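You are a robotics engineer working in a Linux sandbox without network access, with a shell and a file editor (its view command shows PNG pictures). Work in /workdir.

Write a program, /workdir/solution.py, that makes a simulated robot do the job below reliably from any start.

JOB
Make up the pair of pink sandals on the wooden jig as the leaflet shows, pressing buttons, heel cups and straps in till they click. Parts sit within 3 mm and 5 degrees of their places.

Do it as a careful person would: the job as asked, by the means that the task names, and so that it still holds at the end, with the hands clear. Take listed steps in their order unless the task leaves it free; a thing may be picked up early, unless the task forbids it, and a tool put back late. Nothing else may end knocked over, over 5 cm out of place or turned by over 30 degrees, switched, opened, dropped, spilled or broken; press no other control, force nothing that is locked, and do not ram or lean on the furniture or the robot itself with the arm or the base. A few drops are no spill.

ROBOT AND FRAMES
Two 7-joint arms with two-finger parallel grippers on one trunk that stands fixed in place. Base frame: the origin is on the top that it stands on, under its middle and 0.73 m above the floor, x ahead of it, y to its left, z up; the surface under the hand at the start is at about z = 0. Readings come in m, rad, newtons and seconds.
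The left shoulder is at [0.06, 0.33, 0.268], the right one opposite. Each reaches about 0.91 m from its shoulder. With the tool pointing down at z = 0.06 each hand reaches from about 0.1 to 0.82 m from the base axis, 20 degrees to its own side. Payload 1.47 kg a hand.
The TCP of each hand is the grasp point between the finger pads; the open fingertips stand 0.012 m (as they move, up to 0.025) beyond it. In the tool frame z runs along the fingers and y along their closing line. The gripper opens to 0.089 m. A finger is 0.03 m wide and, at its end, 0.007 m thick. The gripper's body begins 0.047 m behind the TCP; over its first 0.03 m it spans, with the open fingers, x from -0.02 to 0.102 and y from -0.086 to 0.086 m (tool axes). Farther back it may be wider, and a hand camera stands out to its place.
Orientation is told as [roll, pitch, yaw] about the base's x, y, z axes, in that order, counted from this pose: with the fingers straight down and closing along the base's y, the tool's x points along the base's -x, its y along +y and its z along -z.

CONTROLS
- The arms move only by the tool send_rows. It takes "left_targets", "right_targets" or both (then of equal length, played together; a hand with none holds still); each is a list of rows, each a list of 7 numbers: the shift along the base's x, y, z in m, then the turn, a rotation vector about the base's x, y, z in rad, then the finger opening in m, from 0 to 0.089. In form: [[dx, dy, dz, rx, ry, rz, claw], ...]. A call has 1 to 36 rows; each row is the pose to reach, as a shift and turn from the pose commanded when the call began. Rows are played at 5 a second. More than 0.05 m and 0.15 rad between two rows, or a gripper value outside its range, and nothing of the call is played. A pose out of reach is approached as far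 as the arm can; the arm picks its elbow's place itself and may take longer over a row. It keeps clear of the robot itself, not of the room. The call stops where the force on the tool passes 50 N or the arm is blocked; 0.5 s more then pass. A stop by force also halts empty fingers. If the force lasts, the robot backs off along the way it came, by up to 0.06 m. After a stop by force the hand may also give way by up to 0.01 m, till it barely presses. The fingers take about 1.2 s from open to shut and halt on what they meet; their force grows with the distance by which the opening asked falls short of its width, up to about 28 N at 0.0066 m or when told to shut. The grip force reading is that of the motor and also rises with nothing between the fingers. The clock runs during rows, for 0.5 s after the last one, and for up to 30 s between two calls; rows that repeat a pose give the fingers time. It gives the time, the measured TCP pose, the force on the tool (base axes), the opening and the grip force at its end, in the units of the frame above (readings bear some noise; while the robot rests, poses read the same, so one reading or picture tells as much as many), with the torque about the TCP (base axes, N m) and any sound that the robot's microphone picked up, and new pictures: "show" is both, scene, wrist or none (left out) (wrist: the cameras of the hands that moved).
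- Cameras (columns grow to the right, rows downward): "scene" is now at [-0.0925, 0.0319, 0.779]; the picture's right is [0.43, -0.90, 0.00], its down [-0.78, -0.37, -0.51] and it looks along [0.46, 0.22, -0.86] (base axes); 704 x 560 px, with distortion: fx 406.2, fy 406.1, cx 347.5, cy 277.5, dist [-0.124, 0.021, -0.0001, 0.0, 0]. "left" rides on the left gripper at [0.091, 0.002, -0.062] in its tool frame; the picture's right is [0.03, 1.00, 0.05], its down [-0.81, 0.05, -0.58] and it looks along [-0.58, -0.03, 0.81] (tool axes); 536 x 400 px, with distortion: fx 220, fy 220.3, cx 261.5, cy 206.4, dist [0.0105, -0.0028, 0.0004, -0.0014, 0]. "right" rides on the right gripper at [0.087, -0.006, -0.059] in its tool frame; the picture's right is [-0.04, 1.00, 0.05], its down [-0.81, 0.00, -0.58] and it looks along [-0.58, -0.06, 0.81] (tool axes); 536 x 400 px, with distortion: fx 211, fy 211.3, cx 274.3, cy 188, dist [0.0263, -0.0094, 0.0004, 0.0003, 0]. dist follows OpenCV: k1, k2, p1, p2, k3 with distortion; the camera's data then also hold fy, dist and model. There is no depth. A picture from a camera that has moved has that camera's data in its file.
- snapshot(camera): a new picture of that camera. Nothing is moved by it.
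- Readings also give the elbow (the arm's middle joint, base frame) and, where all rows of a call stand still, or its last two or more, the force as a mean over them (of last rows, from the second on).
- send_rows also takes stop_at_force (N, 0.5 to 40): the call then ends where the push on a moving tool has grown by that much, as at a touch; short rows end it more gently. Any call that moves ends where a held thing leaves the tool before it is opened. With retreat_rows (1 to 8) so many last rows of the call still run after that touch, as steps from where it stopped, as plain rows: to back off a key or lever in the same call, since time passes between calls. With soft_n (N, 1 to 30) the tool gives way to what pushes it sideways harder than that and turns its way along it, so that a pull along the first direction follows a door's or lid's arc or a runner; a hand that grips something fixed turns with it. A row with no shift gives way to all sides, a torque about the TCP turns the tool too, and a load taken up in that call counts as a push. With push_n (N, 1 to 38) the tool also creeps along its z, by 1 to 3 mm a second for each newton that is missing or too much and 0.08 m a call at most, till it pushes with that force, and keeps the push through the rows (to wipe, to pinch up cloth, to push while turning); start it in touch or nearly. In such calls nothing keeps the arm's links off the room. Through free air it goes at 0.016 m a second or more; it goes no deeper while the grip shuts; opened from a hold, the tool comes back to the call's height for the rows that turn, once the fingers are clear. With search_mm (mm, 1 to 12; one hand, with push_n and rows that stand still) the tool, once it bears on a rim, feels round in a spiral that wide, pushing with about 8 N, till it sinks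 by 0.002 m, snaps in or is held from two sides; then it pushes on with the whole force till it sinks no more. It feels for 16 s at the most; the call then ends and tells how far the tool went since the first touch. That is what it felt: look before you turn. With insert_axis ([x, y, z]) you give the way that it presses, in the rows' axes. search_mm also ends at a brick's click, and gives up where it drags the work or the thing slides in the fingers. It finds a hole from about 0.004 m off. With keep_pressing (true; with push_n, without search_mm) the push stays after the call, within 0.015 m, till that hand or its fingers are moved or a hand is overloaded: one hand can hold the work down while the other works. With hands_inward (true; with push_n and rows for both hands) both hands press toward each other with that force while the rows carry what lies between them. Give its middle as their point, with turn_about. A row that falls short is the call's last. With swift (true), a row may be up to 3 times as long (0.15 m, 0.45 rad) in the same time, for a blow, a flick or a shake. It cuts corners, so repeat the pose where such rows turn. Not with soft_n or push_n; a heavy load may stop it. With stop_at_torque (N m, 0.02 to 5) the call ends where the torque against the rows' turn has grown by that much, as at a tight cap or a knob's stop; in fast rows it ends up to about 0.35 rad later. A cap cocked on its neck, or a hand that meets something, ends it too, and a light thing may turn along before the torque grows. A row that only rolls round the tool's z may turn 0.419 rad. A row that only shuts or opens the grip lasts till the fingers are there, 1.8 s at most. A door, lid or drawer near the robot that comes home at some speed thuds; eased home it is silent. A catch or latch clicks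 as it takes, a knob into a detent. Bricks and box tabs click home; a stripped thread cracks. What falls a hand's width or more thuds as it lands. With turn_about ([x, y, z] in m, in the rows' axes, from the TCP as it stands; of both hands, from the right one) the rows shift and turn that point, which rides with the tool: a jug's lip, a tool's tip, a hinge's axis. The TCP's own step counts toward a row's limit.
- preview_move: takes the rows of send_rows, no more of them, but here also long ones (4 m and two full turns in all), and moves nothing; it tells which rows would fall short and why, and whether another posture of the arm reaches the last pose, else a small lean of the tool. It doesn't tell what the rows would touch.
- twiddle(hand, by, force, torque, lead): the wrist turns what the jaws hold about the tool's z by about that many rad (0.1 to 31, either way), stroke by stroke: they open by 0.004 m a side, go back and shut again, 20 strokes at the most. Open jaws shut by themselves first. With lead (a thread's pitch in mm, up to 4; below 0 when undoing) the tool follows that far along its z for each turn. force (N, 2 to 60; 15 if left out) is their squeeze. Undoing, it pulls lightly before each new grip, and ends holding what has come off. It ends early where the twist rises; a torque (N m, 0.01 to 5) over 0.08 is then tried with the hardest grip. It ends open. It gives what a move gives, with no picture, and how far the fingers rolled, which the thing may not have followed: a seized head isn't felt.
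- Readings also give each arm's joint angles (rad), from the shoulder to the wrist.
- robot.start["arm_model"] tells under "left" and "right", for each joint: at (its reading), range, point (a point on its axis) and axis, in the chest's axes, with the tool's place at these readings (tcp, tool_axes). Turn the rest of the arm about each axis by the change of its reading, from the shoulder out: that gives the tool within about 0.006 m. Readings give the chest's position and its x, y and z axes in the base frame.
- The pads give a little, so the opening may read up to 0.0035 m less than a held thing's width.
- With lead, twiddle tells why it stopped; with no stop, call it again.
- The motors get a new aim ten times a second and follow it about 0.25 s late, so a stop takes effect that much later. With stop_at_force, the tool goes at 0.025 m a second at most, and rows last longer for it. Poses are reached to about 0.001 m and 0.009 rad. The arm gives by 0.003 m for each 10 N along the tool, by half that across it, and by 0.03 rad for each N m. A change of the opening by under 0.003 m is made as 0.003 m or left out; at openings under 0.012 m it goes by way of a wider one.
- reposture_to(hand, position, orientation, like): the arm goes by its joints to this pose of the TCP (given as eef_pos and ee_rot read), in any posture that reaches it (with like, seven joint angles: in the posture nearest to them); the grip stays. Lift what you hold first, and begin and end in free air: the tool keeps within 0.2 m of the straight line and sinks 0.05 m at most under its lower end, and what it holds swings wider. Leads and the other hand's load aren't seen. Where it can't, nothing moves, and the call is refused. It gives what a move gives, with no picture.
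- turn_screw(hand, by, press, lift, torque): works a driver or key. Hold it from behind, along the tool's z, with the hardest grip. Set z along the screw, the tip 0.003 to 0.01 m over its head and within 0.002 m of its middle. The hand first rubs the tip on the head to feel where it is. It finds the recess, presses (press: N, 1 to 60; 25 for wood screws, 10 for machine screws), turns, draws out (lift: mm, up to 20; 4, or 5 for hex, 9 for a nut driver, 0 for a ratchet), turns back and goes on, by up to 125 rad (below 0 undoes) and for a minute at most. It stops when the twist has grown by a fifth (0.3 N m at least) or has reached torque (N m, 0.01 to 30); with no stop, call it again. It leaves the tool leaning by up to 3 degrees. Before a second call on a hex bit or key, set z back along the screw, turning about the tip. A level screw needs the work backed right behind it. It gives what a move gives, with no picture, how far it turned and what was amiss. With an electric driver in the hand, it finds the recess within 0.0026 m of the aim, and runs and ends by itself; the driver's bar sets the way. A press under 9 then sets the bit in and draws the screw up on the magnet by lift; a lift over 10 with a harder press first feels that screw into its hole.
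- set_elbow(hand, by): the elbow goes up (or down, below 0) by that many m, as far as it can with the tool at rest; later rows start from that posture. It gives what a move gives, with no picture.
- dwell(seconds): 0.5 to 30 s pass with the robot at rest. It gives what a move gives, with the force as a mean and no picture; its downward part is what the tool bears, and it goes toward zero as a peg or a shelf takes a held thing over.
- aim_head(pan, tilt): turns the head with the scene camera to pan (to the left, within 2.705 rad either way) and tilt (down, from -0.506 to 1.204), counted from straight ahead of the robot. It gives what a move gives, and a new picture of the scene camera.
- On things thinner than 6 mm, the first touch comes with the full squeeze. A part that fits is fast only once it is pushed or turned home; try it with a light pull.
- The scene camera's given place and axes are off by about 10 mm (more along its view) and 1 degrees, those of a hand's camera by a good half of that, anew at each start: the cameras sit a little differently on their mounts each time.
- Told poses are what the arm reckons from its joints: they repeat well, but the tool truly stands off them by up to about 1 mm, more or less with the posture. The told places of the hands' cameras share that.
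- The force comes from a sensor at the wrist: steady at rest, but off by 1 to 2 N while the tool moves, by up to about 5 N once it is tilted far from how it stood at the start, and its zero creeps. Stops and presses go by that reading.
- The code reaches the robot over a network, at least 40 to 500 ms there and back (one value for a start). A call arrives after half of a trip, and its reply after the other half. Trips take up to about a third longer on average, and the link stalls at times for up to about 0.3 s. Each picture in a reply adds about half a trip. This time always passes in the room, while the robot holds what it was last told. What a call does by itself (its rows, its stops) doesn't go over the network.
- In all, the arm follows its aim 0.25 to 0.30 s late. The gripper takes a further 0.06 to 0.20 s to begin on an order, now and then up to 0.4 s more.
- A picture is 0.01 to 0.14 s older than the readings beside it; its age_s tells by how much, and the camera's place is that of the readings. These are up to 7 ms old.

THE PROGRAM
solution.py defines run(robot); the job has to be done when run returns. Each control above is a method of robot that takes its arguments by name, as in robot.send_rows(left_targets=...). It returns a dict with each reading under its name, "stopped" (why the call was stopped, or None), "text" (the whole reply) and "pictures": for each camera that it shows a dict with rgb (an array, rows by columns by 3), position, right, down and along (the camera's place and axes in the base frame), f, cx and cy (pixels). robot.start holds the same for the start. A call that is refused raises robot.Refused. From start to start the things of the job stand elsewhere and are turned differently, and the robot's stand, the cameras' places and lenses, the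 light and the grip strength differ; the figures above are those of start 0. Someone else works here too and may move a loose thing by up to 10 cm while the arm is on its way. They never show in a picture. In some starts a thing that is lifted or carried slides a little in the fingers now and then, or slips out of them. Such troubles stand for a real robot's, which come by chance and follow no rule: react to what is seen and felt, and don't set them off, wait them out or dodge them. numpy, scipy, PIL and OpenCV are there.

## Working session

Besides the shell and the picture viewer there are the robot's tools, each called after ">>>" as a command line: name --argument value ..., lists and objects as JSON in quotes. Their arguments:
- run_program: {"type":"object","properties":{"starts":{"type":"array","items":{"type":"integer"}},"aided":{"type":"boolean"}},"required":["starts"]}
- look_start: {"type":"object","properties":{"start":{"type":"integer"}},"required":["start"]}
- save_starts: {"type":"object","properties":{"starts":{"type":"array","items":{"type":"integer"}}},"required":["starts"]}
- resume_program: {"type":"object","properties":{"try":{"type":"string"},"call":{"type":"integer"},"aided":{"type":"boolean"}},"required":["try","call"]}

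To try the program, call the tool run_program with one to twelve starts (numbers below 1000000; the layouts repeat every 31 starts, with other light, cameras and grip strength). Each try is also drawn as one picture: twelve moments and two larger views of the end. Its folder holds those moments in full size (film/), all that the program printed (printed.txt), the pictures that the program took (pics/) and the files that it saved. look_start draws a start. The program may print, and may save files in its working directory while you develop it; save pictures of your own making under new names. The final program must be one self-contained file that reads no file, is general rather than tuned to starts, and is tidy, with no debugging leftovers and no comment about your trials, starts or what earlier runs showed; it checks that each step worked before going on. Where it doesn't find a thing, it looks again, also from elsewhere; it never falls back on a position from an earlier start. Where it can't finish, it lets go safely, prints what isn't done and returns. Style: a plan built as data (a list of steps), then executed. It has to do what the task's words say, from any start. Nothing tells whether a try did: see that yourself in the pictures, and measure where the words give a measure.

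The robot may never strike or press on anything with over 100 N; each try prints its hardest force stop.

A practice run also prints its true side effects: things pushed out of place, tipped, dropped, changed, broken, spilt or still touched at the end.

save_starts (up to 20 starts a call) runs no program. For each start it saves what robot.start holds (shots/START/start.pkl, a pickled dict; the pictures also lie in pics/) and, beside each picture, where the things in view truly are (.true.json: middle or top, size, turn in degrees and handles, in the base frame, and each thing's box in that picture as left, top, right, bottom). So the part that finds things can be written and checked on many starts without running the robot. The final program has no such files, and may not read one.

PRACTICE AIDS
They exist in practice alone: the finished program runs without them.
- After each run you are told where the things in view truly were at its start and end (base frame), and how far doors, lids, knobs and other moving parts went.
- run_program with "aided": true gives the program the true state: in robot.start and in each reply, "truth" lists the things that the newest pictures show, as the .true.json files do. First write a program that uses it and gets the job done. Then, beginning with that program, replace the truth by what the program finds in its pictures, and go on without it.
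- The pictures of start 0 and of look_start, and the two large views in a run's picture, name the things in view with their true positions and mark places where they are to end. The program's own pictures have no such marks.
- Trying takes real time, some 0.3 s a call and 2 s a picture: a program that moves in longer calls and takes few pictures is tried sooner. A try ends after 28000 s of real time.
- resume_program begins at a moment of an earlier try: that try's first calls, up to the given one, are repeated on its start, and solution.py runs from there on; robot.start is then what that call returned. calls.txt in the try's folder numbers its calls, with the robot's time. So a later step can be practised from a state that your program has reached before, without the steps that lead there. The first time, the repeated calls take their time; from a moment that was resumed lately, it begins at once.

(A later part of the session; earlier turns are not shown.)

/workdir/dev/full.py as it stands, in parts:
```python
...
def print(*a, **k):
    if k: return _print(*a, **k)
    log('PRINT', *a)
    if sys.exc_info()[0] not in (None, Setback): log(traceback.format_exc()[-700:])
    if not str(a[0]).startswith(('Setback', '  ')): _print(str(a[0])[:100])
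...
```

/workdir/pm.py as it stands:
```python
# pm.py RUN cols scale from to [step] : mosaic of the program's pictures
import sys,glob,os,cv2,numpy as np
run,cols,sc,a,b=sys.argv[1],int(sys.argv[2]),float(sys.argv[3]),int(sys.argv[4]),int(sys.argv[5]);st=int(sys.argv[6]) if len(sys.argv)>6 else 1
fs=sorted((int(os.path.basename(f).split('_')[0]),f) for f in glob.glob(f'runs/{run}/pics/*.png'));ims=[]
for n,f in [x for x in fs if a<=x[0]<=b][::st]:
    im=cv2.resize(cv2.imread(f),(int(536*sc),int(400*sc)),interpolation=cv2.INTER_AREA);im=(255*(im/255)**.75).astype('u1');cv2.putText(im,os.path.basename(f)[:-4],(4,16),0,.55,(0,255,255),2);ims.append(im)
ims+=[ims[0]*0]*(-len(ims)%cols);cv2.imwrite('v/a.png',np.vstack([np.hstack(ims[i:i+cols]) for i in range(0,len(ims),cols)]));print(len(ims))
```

>>> resume_program --try "087_start242" --call 834

```text
start 242: the program ran to its end; ended at 1068 s after 0 calls; force stops 0; side effects: sa toe l is still touched; picture: runs/089_start242/film.png
truly, at the start (base frame, m): left black outsole middle [0.336, 0.181, 0.008], turned 26.0 degrees; left cork midsole middle [0.357, 0.296, -0.003], turned -8.0 degrees; left cream footbed middle [0.2, -0.383, -0.005], turned 165.0 degrees; right black outsole middle [0.303, -0.196, 0.008], turned -15.0 degrees; right cork midsole middle [0.234, -0.282, -0.003], turned -15.0 degrees; right cream footbed middle [0.295, 0.407, -0.005], turned 173.0 degrees; teal cushion button middle [0.223, 0.03, -0.005], turned -40.0 degrees; teal cushion button middle [0.183, -0.063, -0.005], turned 30.0 degrees; pink heel cup middle [0.101, 0.173, 0.01], turned 8.0 degrees; pink buckle strap middle [0.612, 0.221, 0.0], turned 156.0 degrees; pink flower strap middle [0.588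, 0.341, 0.0], turned 180.0 degrees; teal cushion button middle [0.167, 0.083, -0.005], turned -38.0 degrees; teal cushion button middle [0.258, -0.034, -0.005], turned -95.0 degrees; pink heel cup middle [0.581, -0.308, 0.01], turned -42.0 degrees; pink buckle strap middle [0.43, -0.292, 0.02], turned -8.0 degrees; pink flower strap middle [0.567, -0.462, 0.0], turned -47.0 degrees
truly, at the end (base frame, m): left black outsole middle [0.392, 0.048, 0.021], turned -8.0 degrees; left cork midsole middle [0.392, 0.048, 0.019], turned -8.0 degrees; left cream footbed middle [0.391, 0.048, 0.029], turned -8.0 degrees; right black outsole middle [0.377, -0.062, 0.021], turned -8.0 degrees; right cork midsole middle [0.377, -0.062, 0.019], turned -8.0 degrees; right cream footbed middle [0.377, -0.061, 0.029], turned -7.0 degrees; teal cushion button middle [0.324, -0.055, 0.038], turned 112.0 degrees; pink heel cup middle [0.338, 0.056, 0.045], turned -8.0 degrees; pink buckle strap middle [0.385, 0.052, 0.05], turned -8.0 degrees; pink flower strap middle [0.43, 0.043, 0.047], turned -8.0 degrees; teal cushion button middle [0.338, 0.056, 0.038], turned 5.0 degrees; teal cushion button middle [0.394, -0.064, 0.038], turned 161.0 degrees; pink heel cup middle [0.324, -0.055, 0.045], turned -7.0 degrees; pink buckle strap middle [0.37, -0.063, 0.05], turned -7.0 degrees; pink flower strap middle [0.567, -0.462, 0.0], turned -47.0 degrees; sandal leaflet middle [0.616, -0.041, 0.115], turned -98.0 degrees
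{'t': 1068.2, 'left_eef_pos': [0.4294, 0.0427, 0.063], 'left_ft_force': [-0.1, -0.5, 1.9], 'left_width': 0.0555, 'heard': None, 'stopped': "stopped in row 2 (left hand): the force on the tool changed by as much as was asked; the commanded pose now lies on the row's line, as far along as the tool got"}
```

```bash
cd /workdir; cat solution.py | head -5; ls runs | tail -3; sed -n 1,140p src/20_arm.py
```

```text
def run(robot):
    s = robot.start
    print({k: s.get(k) for k in ("t", "left_eef_pos", "left_ft_force", "left_width", "heard", "stopped")})
087_start253
088_start242
089_start242
# ---------------------------------------------------------------- arms

DOWN = np.diag([-1.0, 1.0, -1.0])
WRIST = 0.247  # from the TCP back to the wrist's knuckle
SAG = 0.05  # how far the elbow may sink on the way
HOUSING = 0.1  # how far the elbow's housing stands out along its axis
GIVE = 0.27 * MM  # how far the wrist yields to each newton along the tool
JOINT_GIVE = np.array([0.75, 0.8, 1.6, 1.6, 1.6, 1, 0]) * 1e-3  # how far the joints yield to each newton metre


class Setback(Exception):
    """An action did not go as it should; the step is begun again from a fresh look."""


def flipped(joints):
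    """Whether the wrist is turned over, so that it bulges out beyond the hand."""
    return joints[5] < 0 and abs(joints[4]) > np.pi / 2


def plain(joints):
    """Of the two sets of shoulder angles for one posture, that with the upper arm less rolled."""
    other = np.r_[wrapped(joints[:3] * (1, -1, 1) + (np.pi, 0, np.pi)), joints[3:]]
    return other if abs(joints[2]) > np.pi / 2 else joints


class Arm:
    """One arm with its camera. Poses are true ones: the readings, corrected by the calibration."""

    def __init__(self, robot, name):
        self.robot, self.name = robot, name
        start = robot.start
        chest = frame(start["chest position"], np.array(start["chest axes"]).T)
        model = start["arm_model"][name]
        self.zero, self.limits = np.array(model["at"]), np.array(model["range"]).T + [[0.07], [-0.07]]
        self.pivots, self.axes = apply(chest, model["point"]), unit(model["axis"] @ chest[:3, :3].T)
        self.home = chest @ frame(model["tcp"], rot(rotvec(np.array(model["tool_axes"]).T)))
        self.shoulder = self.pivots[0]
        self.joint_errors, self.gains = np.zeros(7), np.ones(3, np.float32)
        self.clicks = self.pops = self.losses = self.free_readings = 0
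        self.read(start)
        self.aim, self.claw = self.told, min(self.opening, WIDE_OPEN)
        self.mount = self.told_mount = inv(self.told) @ told_camera(start["pictures"][name])

    def read(self, reply):
        self.joints = np.array(reply[self.name + "_joint angles"])
        turn = Rotation.from_euler("xyz", reply[self.name + "_ee_rot"]).as_matrix()
        self.told = frame(reply[self.name + "_eef_pos"], turn @ DOWN)
        self.opening, self.squeeze = reply[self.name + "_width"], reply[self.name + "_gripper_force"]
        self.force = np.array(reply[self.name + "_ft_force"])
        self.stopped = reply["stopped"] or ("the arm fell short" if "out of reach" in reply["text"] else None)
        self.clicks += any(sound in str(reply.get("heard")) for sound in ("snap", "click"))
        self.pops += "pop" in str(reply.get("heard"))
        self.losses += "left the tool" in str(self.stopped)

    @property
    def pose(self):
        return nudged(self.told, self.chain(self.joints)[2] @ self.joint_errors)

    def chain(self, joints):
        """The tool's pose, the joints' places and the Jacobian at these joint angles."""
        turn, shift, pivots, axes = np.eye(3), np.zeros(3), np.zeros((7, 3)), np.zeros((7, 3))
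        for k in range(7):
            pivots[k], axes[k] = turn @ self.pivots[k] + shift, turn @ self.axes[k]
            turn = turn @ rot(self.axes[k] * (joints[k] - self.zero[k]))
            shift = pivots[k] - turn @ self.pivots[k]
        tool = frame(shift, turn) @ self.home
        return tool, pivots, np.r_[np.cross(axes, tool[:3, 3] - pivots).T, axes.T]

    def solve(self, goal, joints):
        """Joint angles for the goal, found from the given ones with the elbow kept up; or None."""
        low, high = self.limits
        joints = np.clip(plain(joints), low, high)
        for count in range(40):
            tool, _, jacobian = self.chain(joints)
            weights = np.array([1, 1, 1, .2, .2, .2])
            error, jacobian = gap(goal, tool) * weights, jacobian * weights[:, None]
            wish = -0.5 * joints[2] * np.eye(7)[2] * (count < 20)
            for _ in range(2):
                step = wish + jacobian.T @ np.linalg.solve(jacobian @ jacobian.T + 1e-4 * np.eye(6),
                                                           error - jacobian @ wish)
                held = ((joints <= low) & (step < 0)) | ((joints >= high) & (step > 0))
                jacobian[:, held] = 0
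            if abs(step).max() < 0.002:
                break
            joints = np.clip(joints + step * min(1, 0.5 / abs(step).max()), low, high)
        return joints if norm(error) < 0.001 else None

    def strain(self, tools):
        """A rough cost of each tool pose: the arm stretched or folded, or the wrist near the end of its roll."""
        axis = tools[..., :3, 2]
        knuckle = tools[..., :3, 3] - WRIST * axis - self.shoulder
        outward = unit(knuckle * (1, 1, 0))
        outward = unit(outward - axis * (outward * axis).sum(-1, keepdims=True))
        span, roll = norm(knuckle - 0.076 * outward, axis=-1), (tools[..., :3, 0] * outward).sum(-1)
        return (np.interp(span, (0.155, 0.182, 0.26, 0.56, 0.655), (3, 0.6, 0, 0, 0.6), np.inf, np.inf)
                + np.interp(roll, (-0.98, -0.85), (0.6, 0)))

    def intrusion(self, points):
        """For each set of points on this hand, how deep the deepest lies in the head's post or an arm's stand."""
        other_arm = self.shoulder[:2] * (1, -1), np.interp(points[..., 2], (0.1, 0.18), (0.065, 0.125))
        posts = (self.shoulder[:2], 0.065), ((0, 0), 0.06), other_arm
        return np.max([(radius - norm(points[..., :2] - place, axis=-1)).max(-1) for place, radius in posts], 0)

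    def posture(self, goal):
        """Comfortable joint angles for the goal, or None."""
        if np.isinf(self.strain(goal)):
            return None
        heading = bearing(apply(goal, -Z * WRIST) - self.shoulder)
        seed = np.array([heading * self.axes[0, 2], 0.2, 0, 2, 0, 1.2, 0])
        roll = wrapped(bearing(goal[:3, 0]) - bearing(self.chain(seed)[0][:3, 0]))
        roll *= np.sign(self.chain(seed)[2][5, 6])
        rolls = [roll] if abs(roll) < 2.2 else [roll, roll - np.sign(roll) * 2 * np.pi]
        found = [self.solve(goal, np.r_[seed[:6], roll]) for roll in rolls]
        found = [q for q in found if q is not None and q[3] > 0.62 and abs(q[4]) < 2.2 and not flipped(q)]
        return min(found, key=lambda q: abs(q[2]) + 0.06 * abs(q[6] - self.joints[6]), default=None)

    def curves(self, goal, joints):
        """Two ways to the goal: level, with the tool turning about the vertical, and the way of the joints."""
        if (start := self.solve(self.pose, self.joints)) is None:
            start = plain(self.joints)
        count = int(max(abs(joints - start).max() / 0.08, norm(gap(goal, self.pose)[:3]) / 0.016)) + 3
        jointed = np.array([self.pose] + [self.chain(q)[0] for q in np.linspace(start, joints, count)[1:-1]] + [goal])
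        yaw = sum(gap(b, a)[5] for a, b in itertools.pairwise(jointed))
        *_, sine, cosine = Rotation.from_rotvec(gap(goal, self.pose)[3:]).as_quat()
        yaw += wrapped(2 * np.arctan2(sine, cosine) - yaw)
        tilt, level = rotvec(rot(-Z * yaw) @ goal[:3, :3] @ self.pose[:3, :3].T), jointed.copy()
        level[:, :3, :3] = [rot(Z * yaw * share) @ rot(tilt * share) for share in np.linspace(0, 1, count)]
        level[:, :3, :3] @= self.pose[:3, :3]
        level[:, :3, 3] += WRIST * (level - jointed)[:, :3, 2]
        level[:, 2, 3] = np.linspace(self.pose[2, 3], goal[2, 3], count)
        return level, jointed

    def aims(self, legs, pace):
        """Aims at even steps along each leg, which is a pose to go straight to or a curve of poses."""
        error = self.chain(self.joints)[2] @ self.joint_errors
        aims = [self.aim]
        for leg in legs:
            knots = [aims[-1]] + [nudged(pose, -error) for pose in np.reshape(leg, (-1, 4, 4))]
            steps = np.array([gap(b, a) for a, b in itertools.pairwise(knots)])
            lengths = np.maximum(norm(steps[:, :3], axis=1) / pace, norm(steps[:, 3:], axis=1) / 0.145) + 1e-6
```

>>> resume_program --try "087_start242" --call 835

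```text
start 242: the program ran to its end; ended at 1069 s after 0 calls; force stops 0; side effects: sa toe l is still touched; sa pad0 l does not stay where it was left; sa instep l does not stay where it was left; sa cup l does not stay where it was left; sa outsole l does not stay where it was left; sa midsole l does not stay where it was left; picture: runs/090_start242/film.png
truly, at the start (base frame, m): left black outsole middle [0.336, 0.181, 0.008], turned 26.0 degrees; left cork midsole middle [0.357, 0.296, -0.003], turned -8.0 degrees; left cream footbed middle [0.2, -0.383, -0.005], turned 165.0 degrees; right black outsole middle [0.303, -0.196, 0.008], turned -15.0 degrees; right cork midsole middle [0.234, -0.282, -0.003], turned -15.0 degrees; right cream footbed middle [0.295, 0.407, -0.005], turned 173.0 degrees; teal cushion button middle [0.223, 0.03, -0.005], turned -40.0 degrees; teal cushion button middle [0.183, -0.063, -0.005], turned 30.0 degrees; pink heel cup middle [0.101, 0.173, 0.01], turned 8.0 degrees; pink buckle strap middle [0.612, 0.221, 0.0], turned 156.0 degrees; pink flower strap middle [0.588, 0.341, 0.0], turned 180.0 degrees; teal cushion button middle [0.167, 0.083, -0.005], turned -38.0 degrees; teal cushion button middle [0.258, -0.034, -0.005], turned -95.0 degrees; pink heel cup middle [0.581, -0.308, 0.01], turned -42.0 degrees; pink buckle strap middle [0.43, -0.292, 0.02], turned -8.0 degrees; pink flower strap middle [0.567, -0.462, 0.0], turned -47.0 degrees
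truly, at the end (base frame, m): left black outsole middle [0.392, 0.047, 0.023], turned -8.0 degrees; left cork midsole middle [0.392, 0.048, 0.02], turned -8.0 degrees; left cream footbed middle [0.391, 0.048, 0.031], turned -7.0 degrees; right black outsole middle [0.377, -0.062, 0.021], turned -8.0 degrees; right cork midsole middle [0.377, -0.062, 0.019], turned -8.0 degrees; right cream footbed middle [0.377, -0.061, 0.029], turned -7.0 degrees; teal cushion button middle [0.408, 0.045, 0.04], turned -135.0 degrees; teal cushion button middle [0.324, -0.055, 0.038], turned 112.0 degrees; pink heel cup middle [0.338, 0.054, 0.047], turned -7.0 degrees; pink buckle strap middle [0.385, 0.05, 0.052], turned -7.0 degrees; pink flower strap middle [0.429, 0.043, 0.054], turned -8.0 degrees; teal cushion button middle [0.338, 0.055, 0.039], turned 5.0 degrees; teal cushion button middle [0.394, -0.064, 0.038], turned 161.0 degrees; pink heel cup middle [0.324, -0.055, 0.045], turned -7.0 degrees; pink buckle strap middle [0.37, -0.063, 0.05], turned -7.0 degrees; pink flower strap middle [0.567, -0.462, 0.0], turned -47.0 degrees
{'t': 1069.2, 'left_eef_pos': [0.4285, 0.0425, 0.0701], 'left_ft_force': [1.0, -0.2, -0.2], 'left_width': 0.0555, 'heard': None, 'stopped': None}
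```

```bash
cd /workdir; cp solution.py dev/stub.py; cp final_087.py solution.py; grep -n "def carry" -A16 src/70_work.py; grep -n "def move" -A32 src/20_arm.py; grep -n "def settle" -A14 src/20_arm.py; grep -n "^LEADS" -A8 src/70_work.py
```

```text
340:    def carry(self, *legs, pace=0.015):
341-        if not self.hold.arm.move(*legs, pace=pace):
342-            raise Setback(self.hold.arm.stopped)
343-
344-    def release(self):
345-        """Opens the fingers, lifts them off and notes where the part was left."""
346-        hold, arm, self.hold = self.hold, self.hold.arm, None
347-        hold.part.pose = arm.pose @ inv(hold.grip)
348-        arm.move(arm.pose)
349-        arm.move(claw=hold.width + 2 * PLAY)
350-        arm.move(clear := withdrawn(arm.pose, 0.023), raised(clear, 0.027), pace=0.012, rest=1)
351-
352-    def set_down(self, pose):
353-        """Puts the held part down on the bare top in this pose."""
354-        hold, arm = self.hold, self.hold.arm
355-        self.go(arm, raised(pose @ hold.grip, 0.035))
356-        hold.measure(arm.look())
156:    def move(self, *legs, claw=None, pace=0.048, rest=0, **options):
157-        """Moves along the legs, then stands for rest rows; tells whether it got through without a stop."""
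158-        if claw is not None:
159-            self.claw = float(np.clip(claw, 0, WIDE_OPEN))
160-        aims = self.aims(legs, pace)
161-        return self.play(aims + aims[-1:] * rest, **options)
162-
163-    def play(self, aims, **options):
164-        for first in range(0, len(aims), 36):
165-            batch = aims[first:first + 36]
166-            self.read(self.robot.send_rows(**self.rows(batch), **options))
167-            self.track(batch[-1])
168-            if self.stopped:
169-                return False
170-        return True
171-
172-    def track(self, aim):
173-        """Keeps up with the commanded pose, which the robot doesn't tell: a mean of where the free tool stands."""
174-        lag = gap(self.told, aim)
175-        if self.stopped or norm((lag - self.yielding(self.force))[:3]) > 0.006:
176-            self.aim, self.free_readings = nudged(self.told, -self.yielding(self.force)), 0
177-        elif norm(self.force) < 3:
178-            self.free_readings += 1
179-            self.aim = nudged(aim, lag / min(self.free_readings, 5))
180-        else:
181-            self.aim = aim
182-
183-    def yielding(self, force):
184-        """The step by which the tool gives way to a force."""
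185-        jacobian, axis = self.chain(self.joints)[2], self.told[:3, 2]
186-        return jacobian @ (JOINT_GIVE * (force @ jacobian[:3])) + np.r_[GIVE * (force @ axis) * axis, 0, 0, 0]
187-
188-    def shifted(self, by, push=0):
198:    def settle(self, goal):
199-        """Goes to a goal close by, and makes up for what the joints fall short of it sideways."""
200-        through = self.move(goal, pace=0.01)
201-        for _ in range(3):
202-            miss = gap(goal, self.pose)[:3] * (1, 1, 0)
203-            through = through and (norm(miss) < 0.4 * MM or self.move(self.shifted(0.8 * miss)))
204-        if not through:
205-            raise Setback(self.stopped)
206-
207-    def sag(self, joints):
208-        """How far the elbow is below the highest place that it could swing to."""
209-        pivots = self.chain(joints)[1] - self.shoulder
210-        line = unit(pivots[5])
211-        spoke = pivots[3] - line * (pivots[3] @ line)
212-        return norm(spoke) * norm(line[:2]) - spoke[2]
220:LEADS = {"outsole": PIN_HEIGHT, "midsole": 28, "footbed": 15.3, "button": 6.5, **dict.fromkeys(UPPERS, TAB_DEPTH)}
221-# The offsets, in mm, at which a part is offered to its seat till it goes in.
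222-FEELERS = (0, 0), (-1, 0), (1, 0), (0, -1), (0, 1), (-2.2, 0), (2.2, 0)
223-# How each snapping part is pressed: the fingers' opening and the spot between their tips, in mm.
224-PRESSES = {"button": (8.5, (0, 0, 9.6)), "heel cup": (34, (13, 0, 31.8)),
225-           **{kind: (7, (0, 0, strap["top"])) for kind, strap in STRAPS.items()}}
226-SILENCES = 2  # a part that lies deep enough and takes more hard presses than this without a click is home already
227-ASKEW = 5 * MM  # the misfit of a sandal that is no longer between the pins
228-
```

```bash
cd /workdir && cp dev/stub.py solution.py; sed -n 818,835p runs/087_start242/calls.txt | tr '\n' ';'
```

```text
818 1053.4 s send_rows;819 1054.2 s send_rows;820 1055.0 s send_rows;821 1056.4 s send_rows;822 1057.4 s send_rows;823 1057.4 s snapshot;824 1058.4 s send_rows;825 1059.2 s send_rows;826 1060.4 s send_rows;827 1061.5 s send_rows;828 1061.5 s snapshot;829 1062.5 s send_rows;830 1063.3 s send_rows;831 1064.1 s send_rows;832 1065.0 s send_rows;833 1066.9 s send_rows;834 1068.2 s send_rows;835 1069.2 s send_rows;
```

>>> resume_program --try "087_start242" --call 843

```text
start 242: the program ran to its end; ended at 1077 s after 0 calls; force stops 0; side effects: the hand isn't clear of sa footbed l; picture: runs/091_start242/film.png
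truly, at the start (base frame, m): left black outsole middle [0.336, 0.181, 0.008], turned 26.0 degrees; left cork midsole middle [0.357, 0.296, -0.003], turned -8.0 degrees; left cream footbed middle [0.2, -0.383, -0.005], turned 165.0 degrees; right black outsole middle [0.303, -0.196, 0.008], turned -15.0 degrees; right cork midsole middle [0.234, -0.282, -0.003], turned -15.0 degrees; right cream footbed middle [0.295, 0.407, -0.005], turned 173.0 degrees; teal cushion button middle [0.223, 0.03, -0.005], turned -40.0 degrees; teal cushion button middle [0.183, -0.063, -0.005], turned 30.0 degrees; pink heel cup middle [0.101, 0.173, 0.01], turned 8.0 degrees; pink buckle strap middle [0.612, 0.221, 0.0], turned 156.0 degrees; pink flower strap middle [0.588, 0.341, 0.0], turned 180.0 degrees; teal cushion button middle [0.167, 0.083, -0.005], turned -38.0 degrees; teal cushion button middle [0.258, -0.034, -0.005], turned -95.0 degrees; pink heel cup middle [0.581, -0.308, 0.01], turned -42.0 degrees; pink buckle strap middle [0.43, -0.292, 0.02], turned -8.0 degrees; pink flower strap middle [0.567, -0.462, 0.0], turned -47.0 degrees
truly, at the end (base frame, m): left black outsole middle [0.392, 0.048, 0.021], turned -7.0 degrees; left cork midsole middle [0.392, 0.048, 0.019], turned -7.0 degrees; left cream footbed middle [0.391, 0.048, 0.029], turned -7.0 degrees; right black outsole middle [0.377, -0.062, 0.021], turned -8.0 degrees; right cork midsole middle [0.377, -0.062, 0.019], turned -8.0 degrees; right cream footbed middle [0.377, -0.061, 0.029], turned -7.0 degrees; teal cushion button middle [0.408, 0.046, 0.038], turned -134.0 degrees; teal cushion button middle [0.324, -0.055, 0.038], turned 112.0 degrees; pink heel cup middle [0.338, 0.055,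 0.045], turned -7.0 degrees; pink buckle strap middle [0.385, 0.052, 0.05], turned -7.0 degrees; pink flower strap middle [0.43, 0.043, 0.046], turned -7.0 degrees; teal cushion button middle [0.338, 0.055, 0.038], turned 5.0 degrees; teal cushion button middle [0.394, -0.064, 0.038], turned 161.0 degrees; pink heel cup middle [0.324, -0.055, 0.045], turned -7.0 degrees; pink buckle strap middle [0.37, -0.063, 0.05], turned -7.0 degrees; pink flower strap middle [0.567, -0.462, 0.0], turned -47.0 degrees
{'t': 1076.7, 'left_eef_pos': [0.4269, 0.043, 0.0687], 'left_ft_force': [0.2, -0.3, 0.2], 'left_width': 0.0664, 'heard': None, 'stopped': None}
```

>>> resume_program --try "087_start242" --call 837

```text
start 242: the program ran to its end; ended at 1070 s after 0 calls; force stops 0; side effects: sa toe l is still touched; picture: runs/092_start242/film.png
truly, at the start (base frame, m): left black outsole middle [0.336, 0.181, 0.008], turned 26.0 degrees; left cork midsole middle [0.357, 0.296, -0.003], turned -8.0 degrees; left cream footbed middle [0.2, -0.383, -0.005], turned 165.0 degrees; right black outsole middle [0.303, -0.196, 0.008], turned -15.0 degrees; right cork midsole middle [0.234, -0.282, -0.003], turned -15.0 degrees; right cream footbed middle [0.295, 0.407, -0.005], turned 173.0 degrees; teal cushion button middle [0.223, 0.03, -0.005], turned -40.0 degrees; teal cushion button middle [0.183, -0.063, -0.005], turned 30.0 degrees; pink heel cup middle [0.101, 0.173, 0.01], turned 8.0 degrees; pink buckle strap middle [0.612, 0.221, 0.0], turned 156.0 degrees; pink flower strap middle [0.588, 0.341, 0.0], turned 180.0 degrees; teal cushion button middle [0.167, 0.083, -0.005], turned -38.0 degrees; teal cushion button middle [0.258,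 -0.034, -0.005], turned -95.0 degrees; pink heel cup middle [0.581, -0.308, 0.01], turned -42.0 degrees; pink buckle strap middle [0.43, -0.292, 0.02], turned -8.0 degrees; pink flower strap middle [0.567, -0.462, 0.0], turned -47.0 degrees
truly, at the end (base frame, m): left black outsole middle [0.391, 0.047, 0.023], turned -8.0 degrees; left cork midsole middle [0.391, 0.048, 0.02], turned -8.0 degrees; left cream footbed middle [0.39, 0.047, 0.031], turned -7.0 degrees; right black outsole middle [0.377, -0.062, 0.021], turned -8.0 degrees; right cork midsole middle [0.377, -0.062, 0.019], turned -8.0 degrees; right cream footbed middle [0.377, -0.061, 0.029], turned -7.0 degrees; teal cushion button middle [0.407, 0.045, 0.04], turned -135.0 degrees; teal cushion button middle [0.324, -0.055, 0.038], turned 112.0 degrees; pink heel cup middle [0.337, 0.054, 0.047], turned -7.0 degrees; pink buckle strap middle [0.384, 0.05, 0.052], turned -7.0 degrees; pink flower strap middle [0.428, 0.043, 0.054], turned -8.0 degrees; teal cushion button middle [0.337, 0.054, 0.039], turned 5.0 degrees; teal cushion button middle [0.394, -0.064, 0.038], turned 161.0 degrees; pink heel cup middle [0.324, -0.055, 0.045], turned -7.0 degrees; pink buckle strap middle [0.37, -0.063, 0.05], turned -7.0 degrees; pink flower strap middle [0.567, -0.462, 0.0], turned -47.0 degrees
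{'t': 1070.3, 'left_eef_pos': [0.4276, 0.0423, 0.07], 'left_ft_force': [4.6, -0.2, 0.2], 'left_width': 0.0555, 'heard': 'pop', 'stopped': None}
```

>>> resume_program --try "087_start242" --call 833

```text
start 242: the simulator could not run this start; take another
```

```bash
cd /workdir && cp final_087.py solution.py
```

```text
(no output)
```

```bash
cd /workdir; grep -n "TAB_DEPTH" src/11_shapes.py | head -3; grep -n "^STRAPS" -A4 src/11_shapes.py
cat > solution.py <<'E'
import numpy as np
def run(robot):
    st = {"r": robot.start}
    def mv(tag, d, claw, n=3, **kw):
        rows = [[*(np.array(d) * 1e-3 * (k + 1) / n), 0, 0, 0, claw] for k in range(n)]
        r = st["r"] = robot.send_rows(left_targets=rows, show="wrist", **kw)
        tr = [(t["name"][-12:], round(t["middle"][2] * 1000, 1)) for t in r.get("truth", []) if "middle" in t and abs(t["middle"][1] - 0.05) < 0.03]
        print(tag, r["left_eef_pos"], r["left_ft_force"], r["left_width"], "HEARD", r.get("heard"), bool(r["stopped"]), [z for _, z in tr])
        return tr
    print(mv("still", (0, 0, 0), 0.052))
    for k in range(4):
        mv("open", (0, 0, 0), 0.066, 1)
        p = np.array(st["r"]["left_eef_pos"]) * 1000
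        mv("down", np.array([429.6, 42.9, 62]) - p, 0.066)
        mv("shut", (0, 0, 0), 0.052, 1)
        mv("up", (0, 0, 4), 0.052)
        mv("up", (0, 0, 4), 0.052)
        mv("aside", (-2, 0, 0), 0.052)
        mv("aside", (-1, 0, 0), 0.052)
        mv("back", (3, 0, 0), 0.052)
        mv("low", (0, 0, -6), 0.052, stop_at_force=5)
E
```

```text
13:TAB_DEPTH, CUP_RADIUS, CUP_TAB = 7.6, 20.85, 17.85
57:                    oblong(x, y, -TAB_DEPTH, length - taper[0], width - taper[1])]
14:STRAPS = {"buckle strap": dict(at=(-6.8, 3.25), span=20.87, rise=35.9, top=44.5),
15-          "flower strap": dict(at=(42.15, -0.2), span=28.68, rise=23.6, top=33.6)}
16-SOLES = ("outsole", "midsole", "footbed")
17-UPPERS = ("heel cup", "buckle strap", "flower strap")
18-LEFT, RIGHT = SIDES = 1, -1
```

>>> resume_program --try "087_start242" --call 837 --aided true

```text
start 242: the program ran to its end; ended at 1117 s after 37 calls; force stops 0; side effects: sa toe l is still touched; picture: runs/094_start242/film.png
truly, at the start (base frame, m): left black outsole middle [0.336, 0.181, 0.008], turned 26.0 degrees; left cork midsole middle [0.357, 0.296, -0.003], turned -8.0 degrees; left cream footbed middle [0.2, -0.383, -0.005], turned 165.0 degrees; right black outsole middle [0.303, -0.196, 0.008], turned -15.0 degrees; right cork midsole middle [0.234, -0.282, -0.003], turned -15.0 degrees; right cream footbed middle [0.295, 0.407, -0.005], turned 173.0 degrees; teal cushion button middle [0.223, 0.03, -0.005], turned -40.0 degrees; teal cushion button middle [0.183, -0.063, -0.005], turned 30.0 degrees; pink heel cup middle [0.101, 0.173, 0.01], turned 8.0 degrees; pink buckle strap middle [0.612, 0.221, 0.0], turned 156.0 degrees; pink flower strap middle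 [0.588, 0.341, 0.0], turned 180.0 degrees; teal cushion button middle [0.167, 0.083, -0.005], turned -38.0 degrees; teal cushion button middle [0.258, -0.034, -0.005], turned -95.0 degrees; pink heel cup middle [0.581, -0.308, 0.01], turned -42.0 degrees; pink buckle strap middle [0.43, -0.292, 0.02], turned -8.0 degrees; pink flower strap middle [0.567, -0.462, 0.0], turned -47.0 degrees
truly, at the end (base frame, m): left black outsole middle [0.392, 0.048, 0.021], turned -8.0 degrees; left cork midsole middle [0.392, 0.048, 0.019], turned -8.0 degrees; left cream footbed middle [0.391, 0.048, 0.029], turned -7.0 degrees; right black outsole middle [0.377, -0.062, 0.021], turned -8.0 degrees; right cork midsole middle [0.377, -0.062, 0.019], turned -8.0 degrees; right cream footbed middle [0.377, -0.061, 0.029], turned -7.0 degrees; teal cushion button middle [0.408, 0.046, 0.038], turned -135.0 degrees; teal cushion button middle [0.324, -0.055, 0.038], turned 112.0 degrees; pink heel cup middle [0.338, 0.055, 0.045], turned -8.0 degrees; pink buckle strap middle [0.385, 0.052, 0.05], turned -7.0 degrees; pink flower strap middle [0.43, 0.042, 0.049], turned -8.0 degrees; teal cushion button middle [0.338, 0.055, 0.038], turned 5.0 degrees; teal cushion button middle [0.394, -0.064, 0.038], turned 161.0 degrees; pink heel cup middle [0.324, -0.055, 0.045], turned -7.0 degrees; pink buckle strap middle [0.37, -0.063, 0.05], turned -7.0 degrees; pink flower strap middle [0.567, -0.462, 0.0], turned -47.0 degrees
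 []
shut [0.4271, 0.0429, 0.0604] [0.7, -0.4, 0.5] 0.0564 HEARD None False []
up [0.427, 0.0427, 0.0648] [0.0, -0.5, 0.1] 0.0564 HEARD None False []
up [0.4271, 0.0427, 0.0683] [0.1, -0.5, 0.1] 0.0564 HEARD None False []
aside [0.4248, 0.0428, 0.069] [-0.2, -0.5, 0.2] 0.0564 HEARD None False []
aside [0.4239, 0.0432, 0.0691] [-0.3, -0.4, 0.4] 0.0564 HEARD None False []
back [0.4261, 0.0428, 0.069] [-0.1, -0.3, 0.1] 0.0564 HEARD None False []
low [0.4271, 0.0426, 0.0628] [0.5, -0.5, 0.8] 0.0564 HEARD None False []
open [0.427, 0.0426, 0.0627] [-0.2, -0.3, 0.6] 0.0656 HEARD None False []
down [0.4291, 0.0435, 0.0618] [-0.3, -0.2, 0.1] 0.0656 HEARD None False []
shut [0.4291, 0.0435, 0.0618] [-0.3, -0.2, 0.3] 0.056 HEARD None False []
up [0.4294, 0.0436, 0.0661] [0.1, -0.6, 0.1] 0.056 HEARD None False []
up [0.4295, 0.0434, 0.0696] [0.1, -0.4, 0.2] 0.056 HEARD None False []
aside [0.4271, 0.0435, 0.0704] [-0.1, -0.4, 0.1] 0.056 HEARD None False []
aside [0.4262, 0.0434, 0.0703] [-0.3, -0.3, 0.2] 0.056 HEARD None False []
back [0.4298, 0.0438, 0.0704] [0.0, -0.4, 0.0] 0.056 HEARD None False []
low [0.4295, 0.0431, 0.064] [-0.5, -0.8, 0.5] 0.056 HEARD None False []
open [0.4295, 0.0431, 0.064] [-0.2, -0.7, 0.4] 0.066 HEARD None False []
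down [0.4294, 0.043, 0.062] [0.0, -0.9, 0.3] 0.066 HEARD None False []
shut [0.4294, 0.0429, 0.0621] [-0.1, -0.9, 0.5] 0.0555 HEARD None False []
up [0.4294, 0.0432, 0.0664] [0.0, -0.2, 0.1] 0.0555 HEARD None False []
up [0.4294, 0.0434, 0.0697] [-0.3, -0.3, 0.1] 0.0555 HEARD None False []
aside [0.4271, 0.0432, 0.0701] [-0.1, -0.6, 0.2] 0.0555 HEARD None False []
aside [0.4263, 0.0433, 0.0705] [0.0, -0.6, 0.3] 0.0555 HEARD None False []
back [0.4296, 0.0434, 0.0701] [-0.3, -0.3, 0.4] 0.0555 HEARD None False []
low [0.4292, 0.043, 0.0639] [-0.1, -0.5, 0.2] 0.0555 HEARD None False []
open [0.4292, 0.0429, 0.0639] [-0.1, -0.5, 0.3] 0.0656 HEARD None False []
down [0.4305, 0.0429, 0.0618] [-0.3, -0.4, 0.2] 0.0656 HEARD None False []
shut [0.4304, 0.0429, 0.0617] [-0.3, -0.4, 0.4] 0.056 HEARD None False []
up [0.4302, 0.0427, 0.066] [-0.1, -0.4, 0.2] 0.056 HEARD None False []
up [0.4304, 0.0432, 0.0701] [0.0, -0.6, 0.3] 0.056 HEARD None False []
aside [0.4281, 0.0433, 0.07] [0.0, -0.3, 0.1] 0.056 HEARD None False []
aside [0.4271, 0.0435, 0.0699] [-0.1, -0.3, 0.3] 0.056 HEARD None False []
back [0.4302, 0.0429, 0.0699] [0.0, -0.3, 0.4] 0.056 HEARD None False []
low [0.4301, 0.0429, 0.0641] [1.0, -0.7, 0.5] 0.056 HEARD None False []
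```

```bash
cd /workdir && cp solution.py dev/poptest.py; cp final_087.py solution.py; cat $(ls -d runs/*_start242 | tail -1)/printed.txt
```

```text
still [0.4279, 0.0424, 0.0699] [1.2, -0.2, -0.4] 0.0555 HEARD snap False []
[]
open [0.4279, 0.0424, 0.0698] [-0.1, -0.4, 0.1] 0.0656 HEARD None False []
down [0.4263, 0.0426, 0.0603] [0.1, -0.4, 0.1] 0.0656 HEARD None False []
shut [0.4271, 0.0429, 0.0604] [0.7, -0.4, 0.5] 0.0564 HEARD None False []
up [0.427, 0.0427, 0.0648] [0.0, -0.5, 0.1] 0.0564 HEARD None False []
up [0.4271, 0.0427, 0.0683] [0.1, -0.5, 0.1] 0.0564 HEARD None False []
aside [0.4248, 0.0428, 0.069] [-0.2, -0.5, 0.2] 0.0564 HEARD None False []
aside [0.4239, 0.0432, 0.0691] [-0.3, -0.4, 0.4] 0.0564 HEARD None False []
back [0.4261, 0.0428, 0.069] [-0.1, -0.3, 0.1] 0.0564 HEARD None False []
low [0.4271, 0.0426, 0.0628] [0.5, -0.5, 0.8] 0.0564 HEARD None False []
open [0.427, 0.0426, 0.0627] [-0.2, -0.3, 0.6] 0.0656 HEARD None False []
down [0.4291, 0.0435, 0.0618] [-0.3, -0.2, 0.1] 0.0656 HEARD None False []
shut [0.4291, 0.0435, 0.0618] [-0.3, -0.2, 0.3] 0.056 HEARD None False []
up [0.4294, 0.0436, 0.0661] [0.1, -0.6, 0.1] 0.056 HEARD None False []
up [0.4295, 0.0434, 0.0696] [0.1, -0.4, 0.2] 0.056 HEARD None False []
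aside [0.4271, 0.0435, 0.0704] [-0.1, -0.4, 0.1] 0.056 HEARD None False []
aside [0.4262, 0.0434, 0.0703] [-0.3, -0.3, 0.2] 0.056 HEARD None False []
back [0.4298, 0.0438, 0.0704] [0.0, -0.4, 0.0] 0.056 HEARD None False []
low [0.4295, 0.0431, 0.064] [-0.5, -0.8, 0.5] 0.056 HEARD None False []
open [0.4295, 0.0431, 0.064] [-0.2, -0.7, 0.4] 0.066 HEARD None False []
down [0.4294, 0.043, 0.062] [0.0, -0.9, 0.3] 0.066 HEARD None False []
shut [0.4294, 0.0429, 0.0621] [-0.1, -0.9, 0.5] 0.0555 HEARD None False []
up [0.4294, 0.0432, 0.0664] [0.0, -0.2, 0.1] 0.0555 HEARD None False []
up [0.4294, 0.0434, 0.0697] [-0.3, -0.3, 0.1] 0.0555 HEARD None False []
aside [0.4271, 0.0432, 0.0701] [-0.1, -0.6, 0.2] 0.0555 HEARD None False []
aside [0.4263, 0.0433, 0.0705] [0.0, -0.6, 0.3] 0.0555 HEARD None False []
back [0.4296, 0.0434, 0.0701] [-0.3, -0.3, 0.4] 0.0555 HEARD None False []
low [0.4292, 0.043, 0.0639] [-0.1, -0.5, 0.2] 0.0555 HEARD None False []
open [0.4292, 0.0429, 0.0639] [-0.1, -0.5, 0.3] 0.0656 HEARD None False []
down [0.4305, 0.0429, 0.0618] [-0.3, -0.4, 0.2] 0.0656 HEARD None False []
shut [0.4304, 0.0429, 0.0617] [-0.3, -0.4, 0.4] 0.056 HEARD None False []
up [0.4302, 0.0427, 0.066] [-0.1, -0.4, 0.2] 0.056 HEARD None False []
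up [0.4304, 0.0432, 0.0701] [0.0, -0.6, 0.3] 0.056 HEARD None False []
aside [0.4281, 0.0433, 0.07] [0.0, -0.3, 0.1] 0.056 HEARD None False []
aside [0.4271, 0.0435, 0.0699] [-0.1, -0.3, 0.3] 0.056 HEARD None False []
back [0.4302, 0.0429, 0.0699] [0.0, -0.3, 0.4] 0.056 HEARD None False []
low [0.4301, 0.0429, 0.0641] [1.0, -0.7, 0.5] 0.056 HEARD None False []
```

```bash
cd /workdir && cp dev/stub.py solution.py
```

```text
(no output)
```

>>> resume_program --try "087_start242" --call 838

```text
start 242: the program ran to its end; ended at 1071 s after 0 calls; force stops 0; side effects: sa toe l is still touched; picture: runs/095_start242/film.png
truly, at the start (base frame, m): left black outsole middle [0.336, 0.181, 0.008], turned 26.0 degrees; left cork midsole middle [0.357, 0.296, -0.003], turned -8.0 degrees; left cream footbed middle [0.2, -0.383, -0.005], turned 165.0 degrees; right black outsole middle [0.303, -0.196, 0.008], turned -15.0 degrees; right cork midsole middle [0.234, -0.282, -0.003], turned -15.0 degrees; right cream footbed middle [0.295, 0.407, -0.005], turned 173.0 degrees; teal cushion button middle [0.223, 0.03, -0.005], turned -40.0 degrees; teal cushion button middle [0.183, -0.063, -0.005], turned 30.0 degrees; pink heel cup middle [0.101, 0.173, 0.01], turned 8.0 degrees; pink buckle strap middle [0.612, 0.221, 0.0], turned 156.0 degrees; pink flower strap middle [0.588, 0.341, 0.0], turned 180.0 degrees; teal cushion button middle [0.167, 0.083, -0.005], turned -38.0 degrees; teal cushion button middle [0.258, -0.034, -0.005], turned -95.0 degrees; pink heel cup middle [0.581, -0.308, 0.01], turned -42.0 degrees; pink buckle strap middle [0.43, -0.292, 0.02], turned -8.0 degrees; pink flower strap middle [0.567, -0.462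, 0.0], turned -47.0 degrees
truly, at the end (base frame, m): left black outsole middle [0.391, 0.048, 0.023], turned -7.0 degrees; left cork midsole middle [0.391, 0.048, 0.021], turned -7.0 degrees; left cream footbed middle [0.39, 0.048, 0.031], turned -7.0 degrees; right black outsole middle [0.377, -0.062, 0.021], turned -8.0 degrees; right cork midsole middle [0.377, -0.062, 0.019], turned -8.0 degrees; right cream footbed middle [0.377, -0.061, 0.029], turned -7.0 degrees; teal cushion button middle [0.407, 0.045, 0.04], turned -135.0 degrees; teal cushion button middle [0.324, -0.055, 0.038], turned 112.0 degrees; pink heel cup middle [0.337, 0.054, 0.047], turned -7.0 degrees; pink buckle strap middle [0.384, 0.05, 0.052], turned -7.0 degrees; pink flower strap middle [0.428, 0.043, 0.054], turned -7.0 degrees; teal cushion button middle [0.337, 0.054, 0.039], turned 5.0 degrees; teal cushion button middle [0.394, -0.064, 0.038], turned 161.0 degrees; pink heel cup middle [0.324, -0.055, 0.045], turned -7.0 degrees; pink buckle strap middle [0.37, -0.063, 0.05], turned -7.0 degrees; pink flower strap middle [0.567, -0.462, 0.0], turned -47.0 degrees
{'t': 1071.1, 'left_eef_pos': [0.4272, 0.0429, 0.0705], 'left_ft_force': [6.1, -0.5, 0.5], 'left_width': 0.0555, 'heard': 'snap', 'stopped': None}
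```

```bash
cd /workdir && cp final_087.py solution.py; ls runs/087_start244/pics/*.png | wc -l; wc -l runs/087_start244/calls.txt; python pm.py 087_start244 8 0.4 200 800 3
```

```text
325
1574 runs/087_start244/calls.txt
48
```

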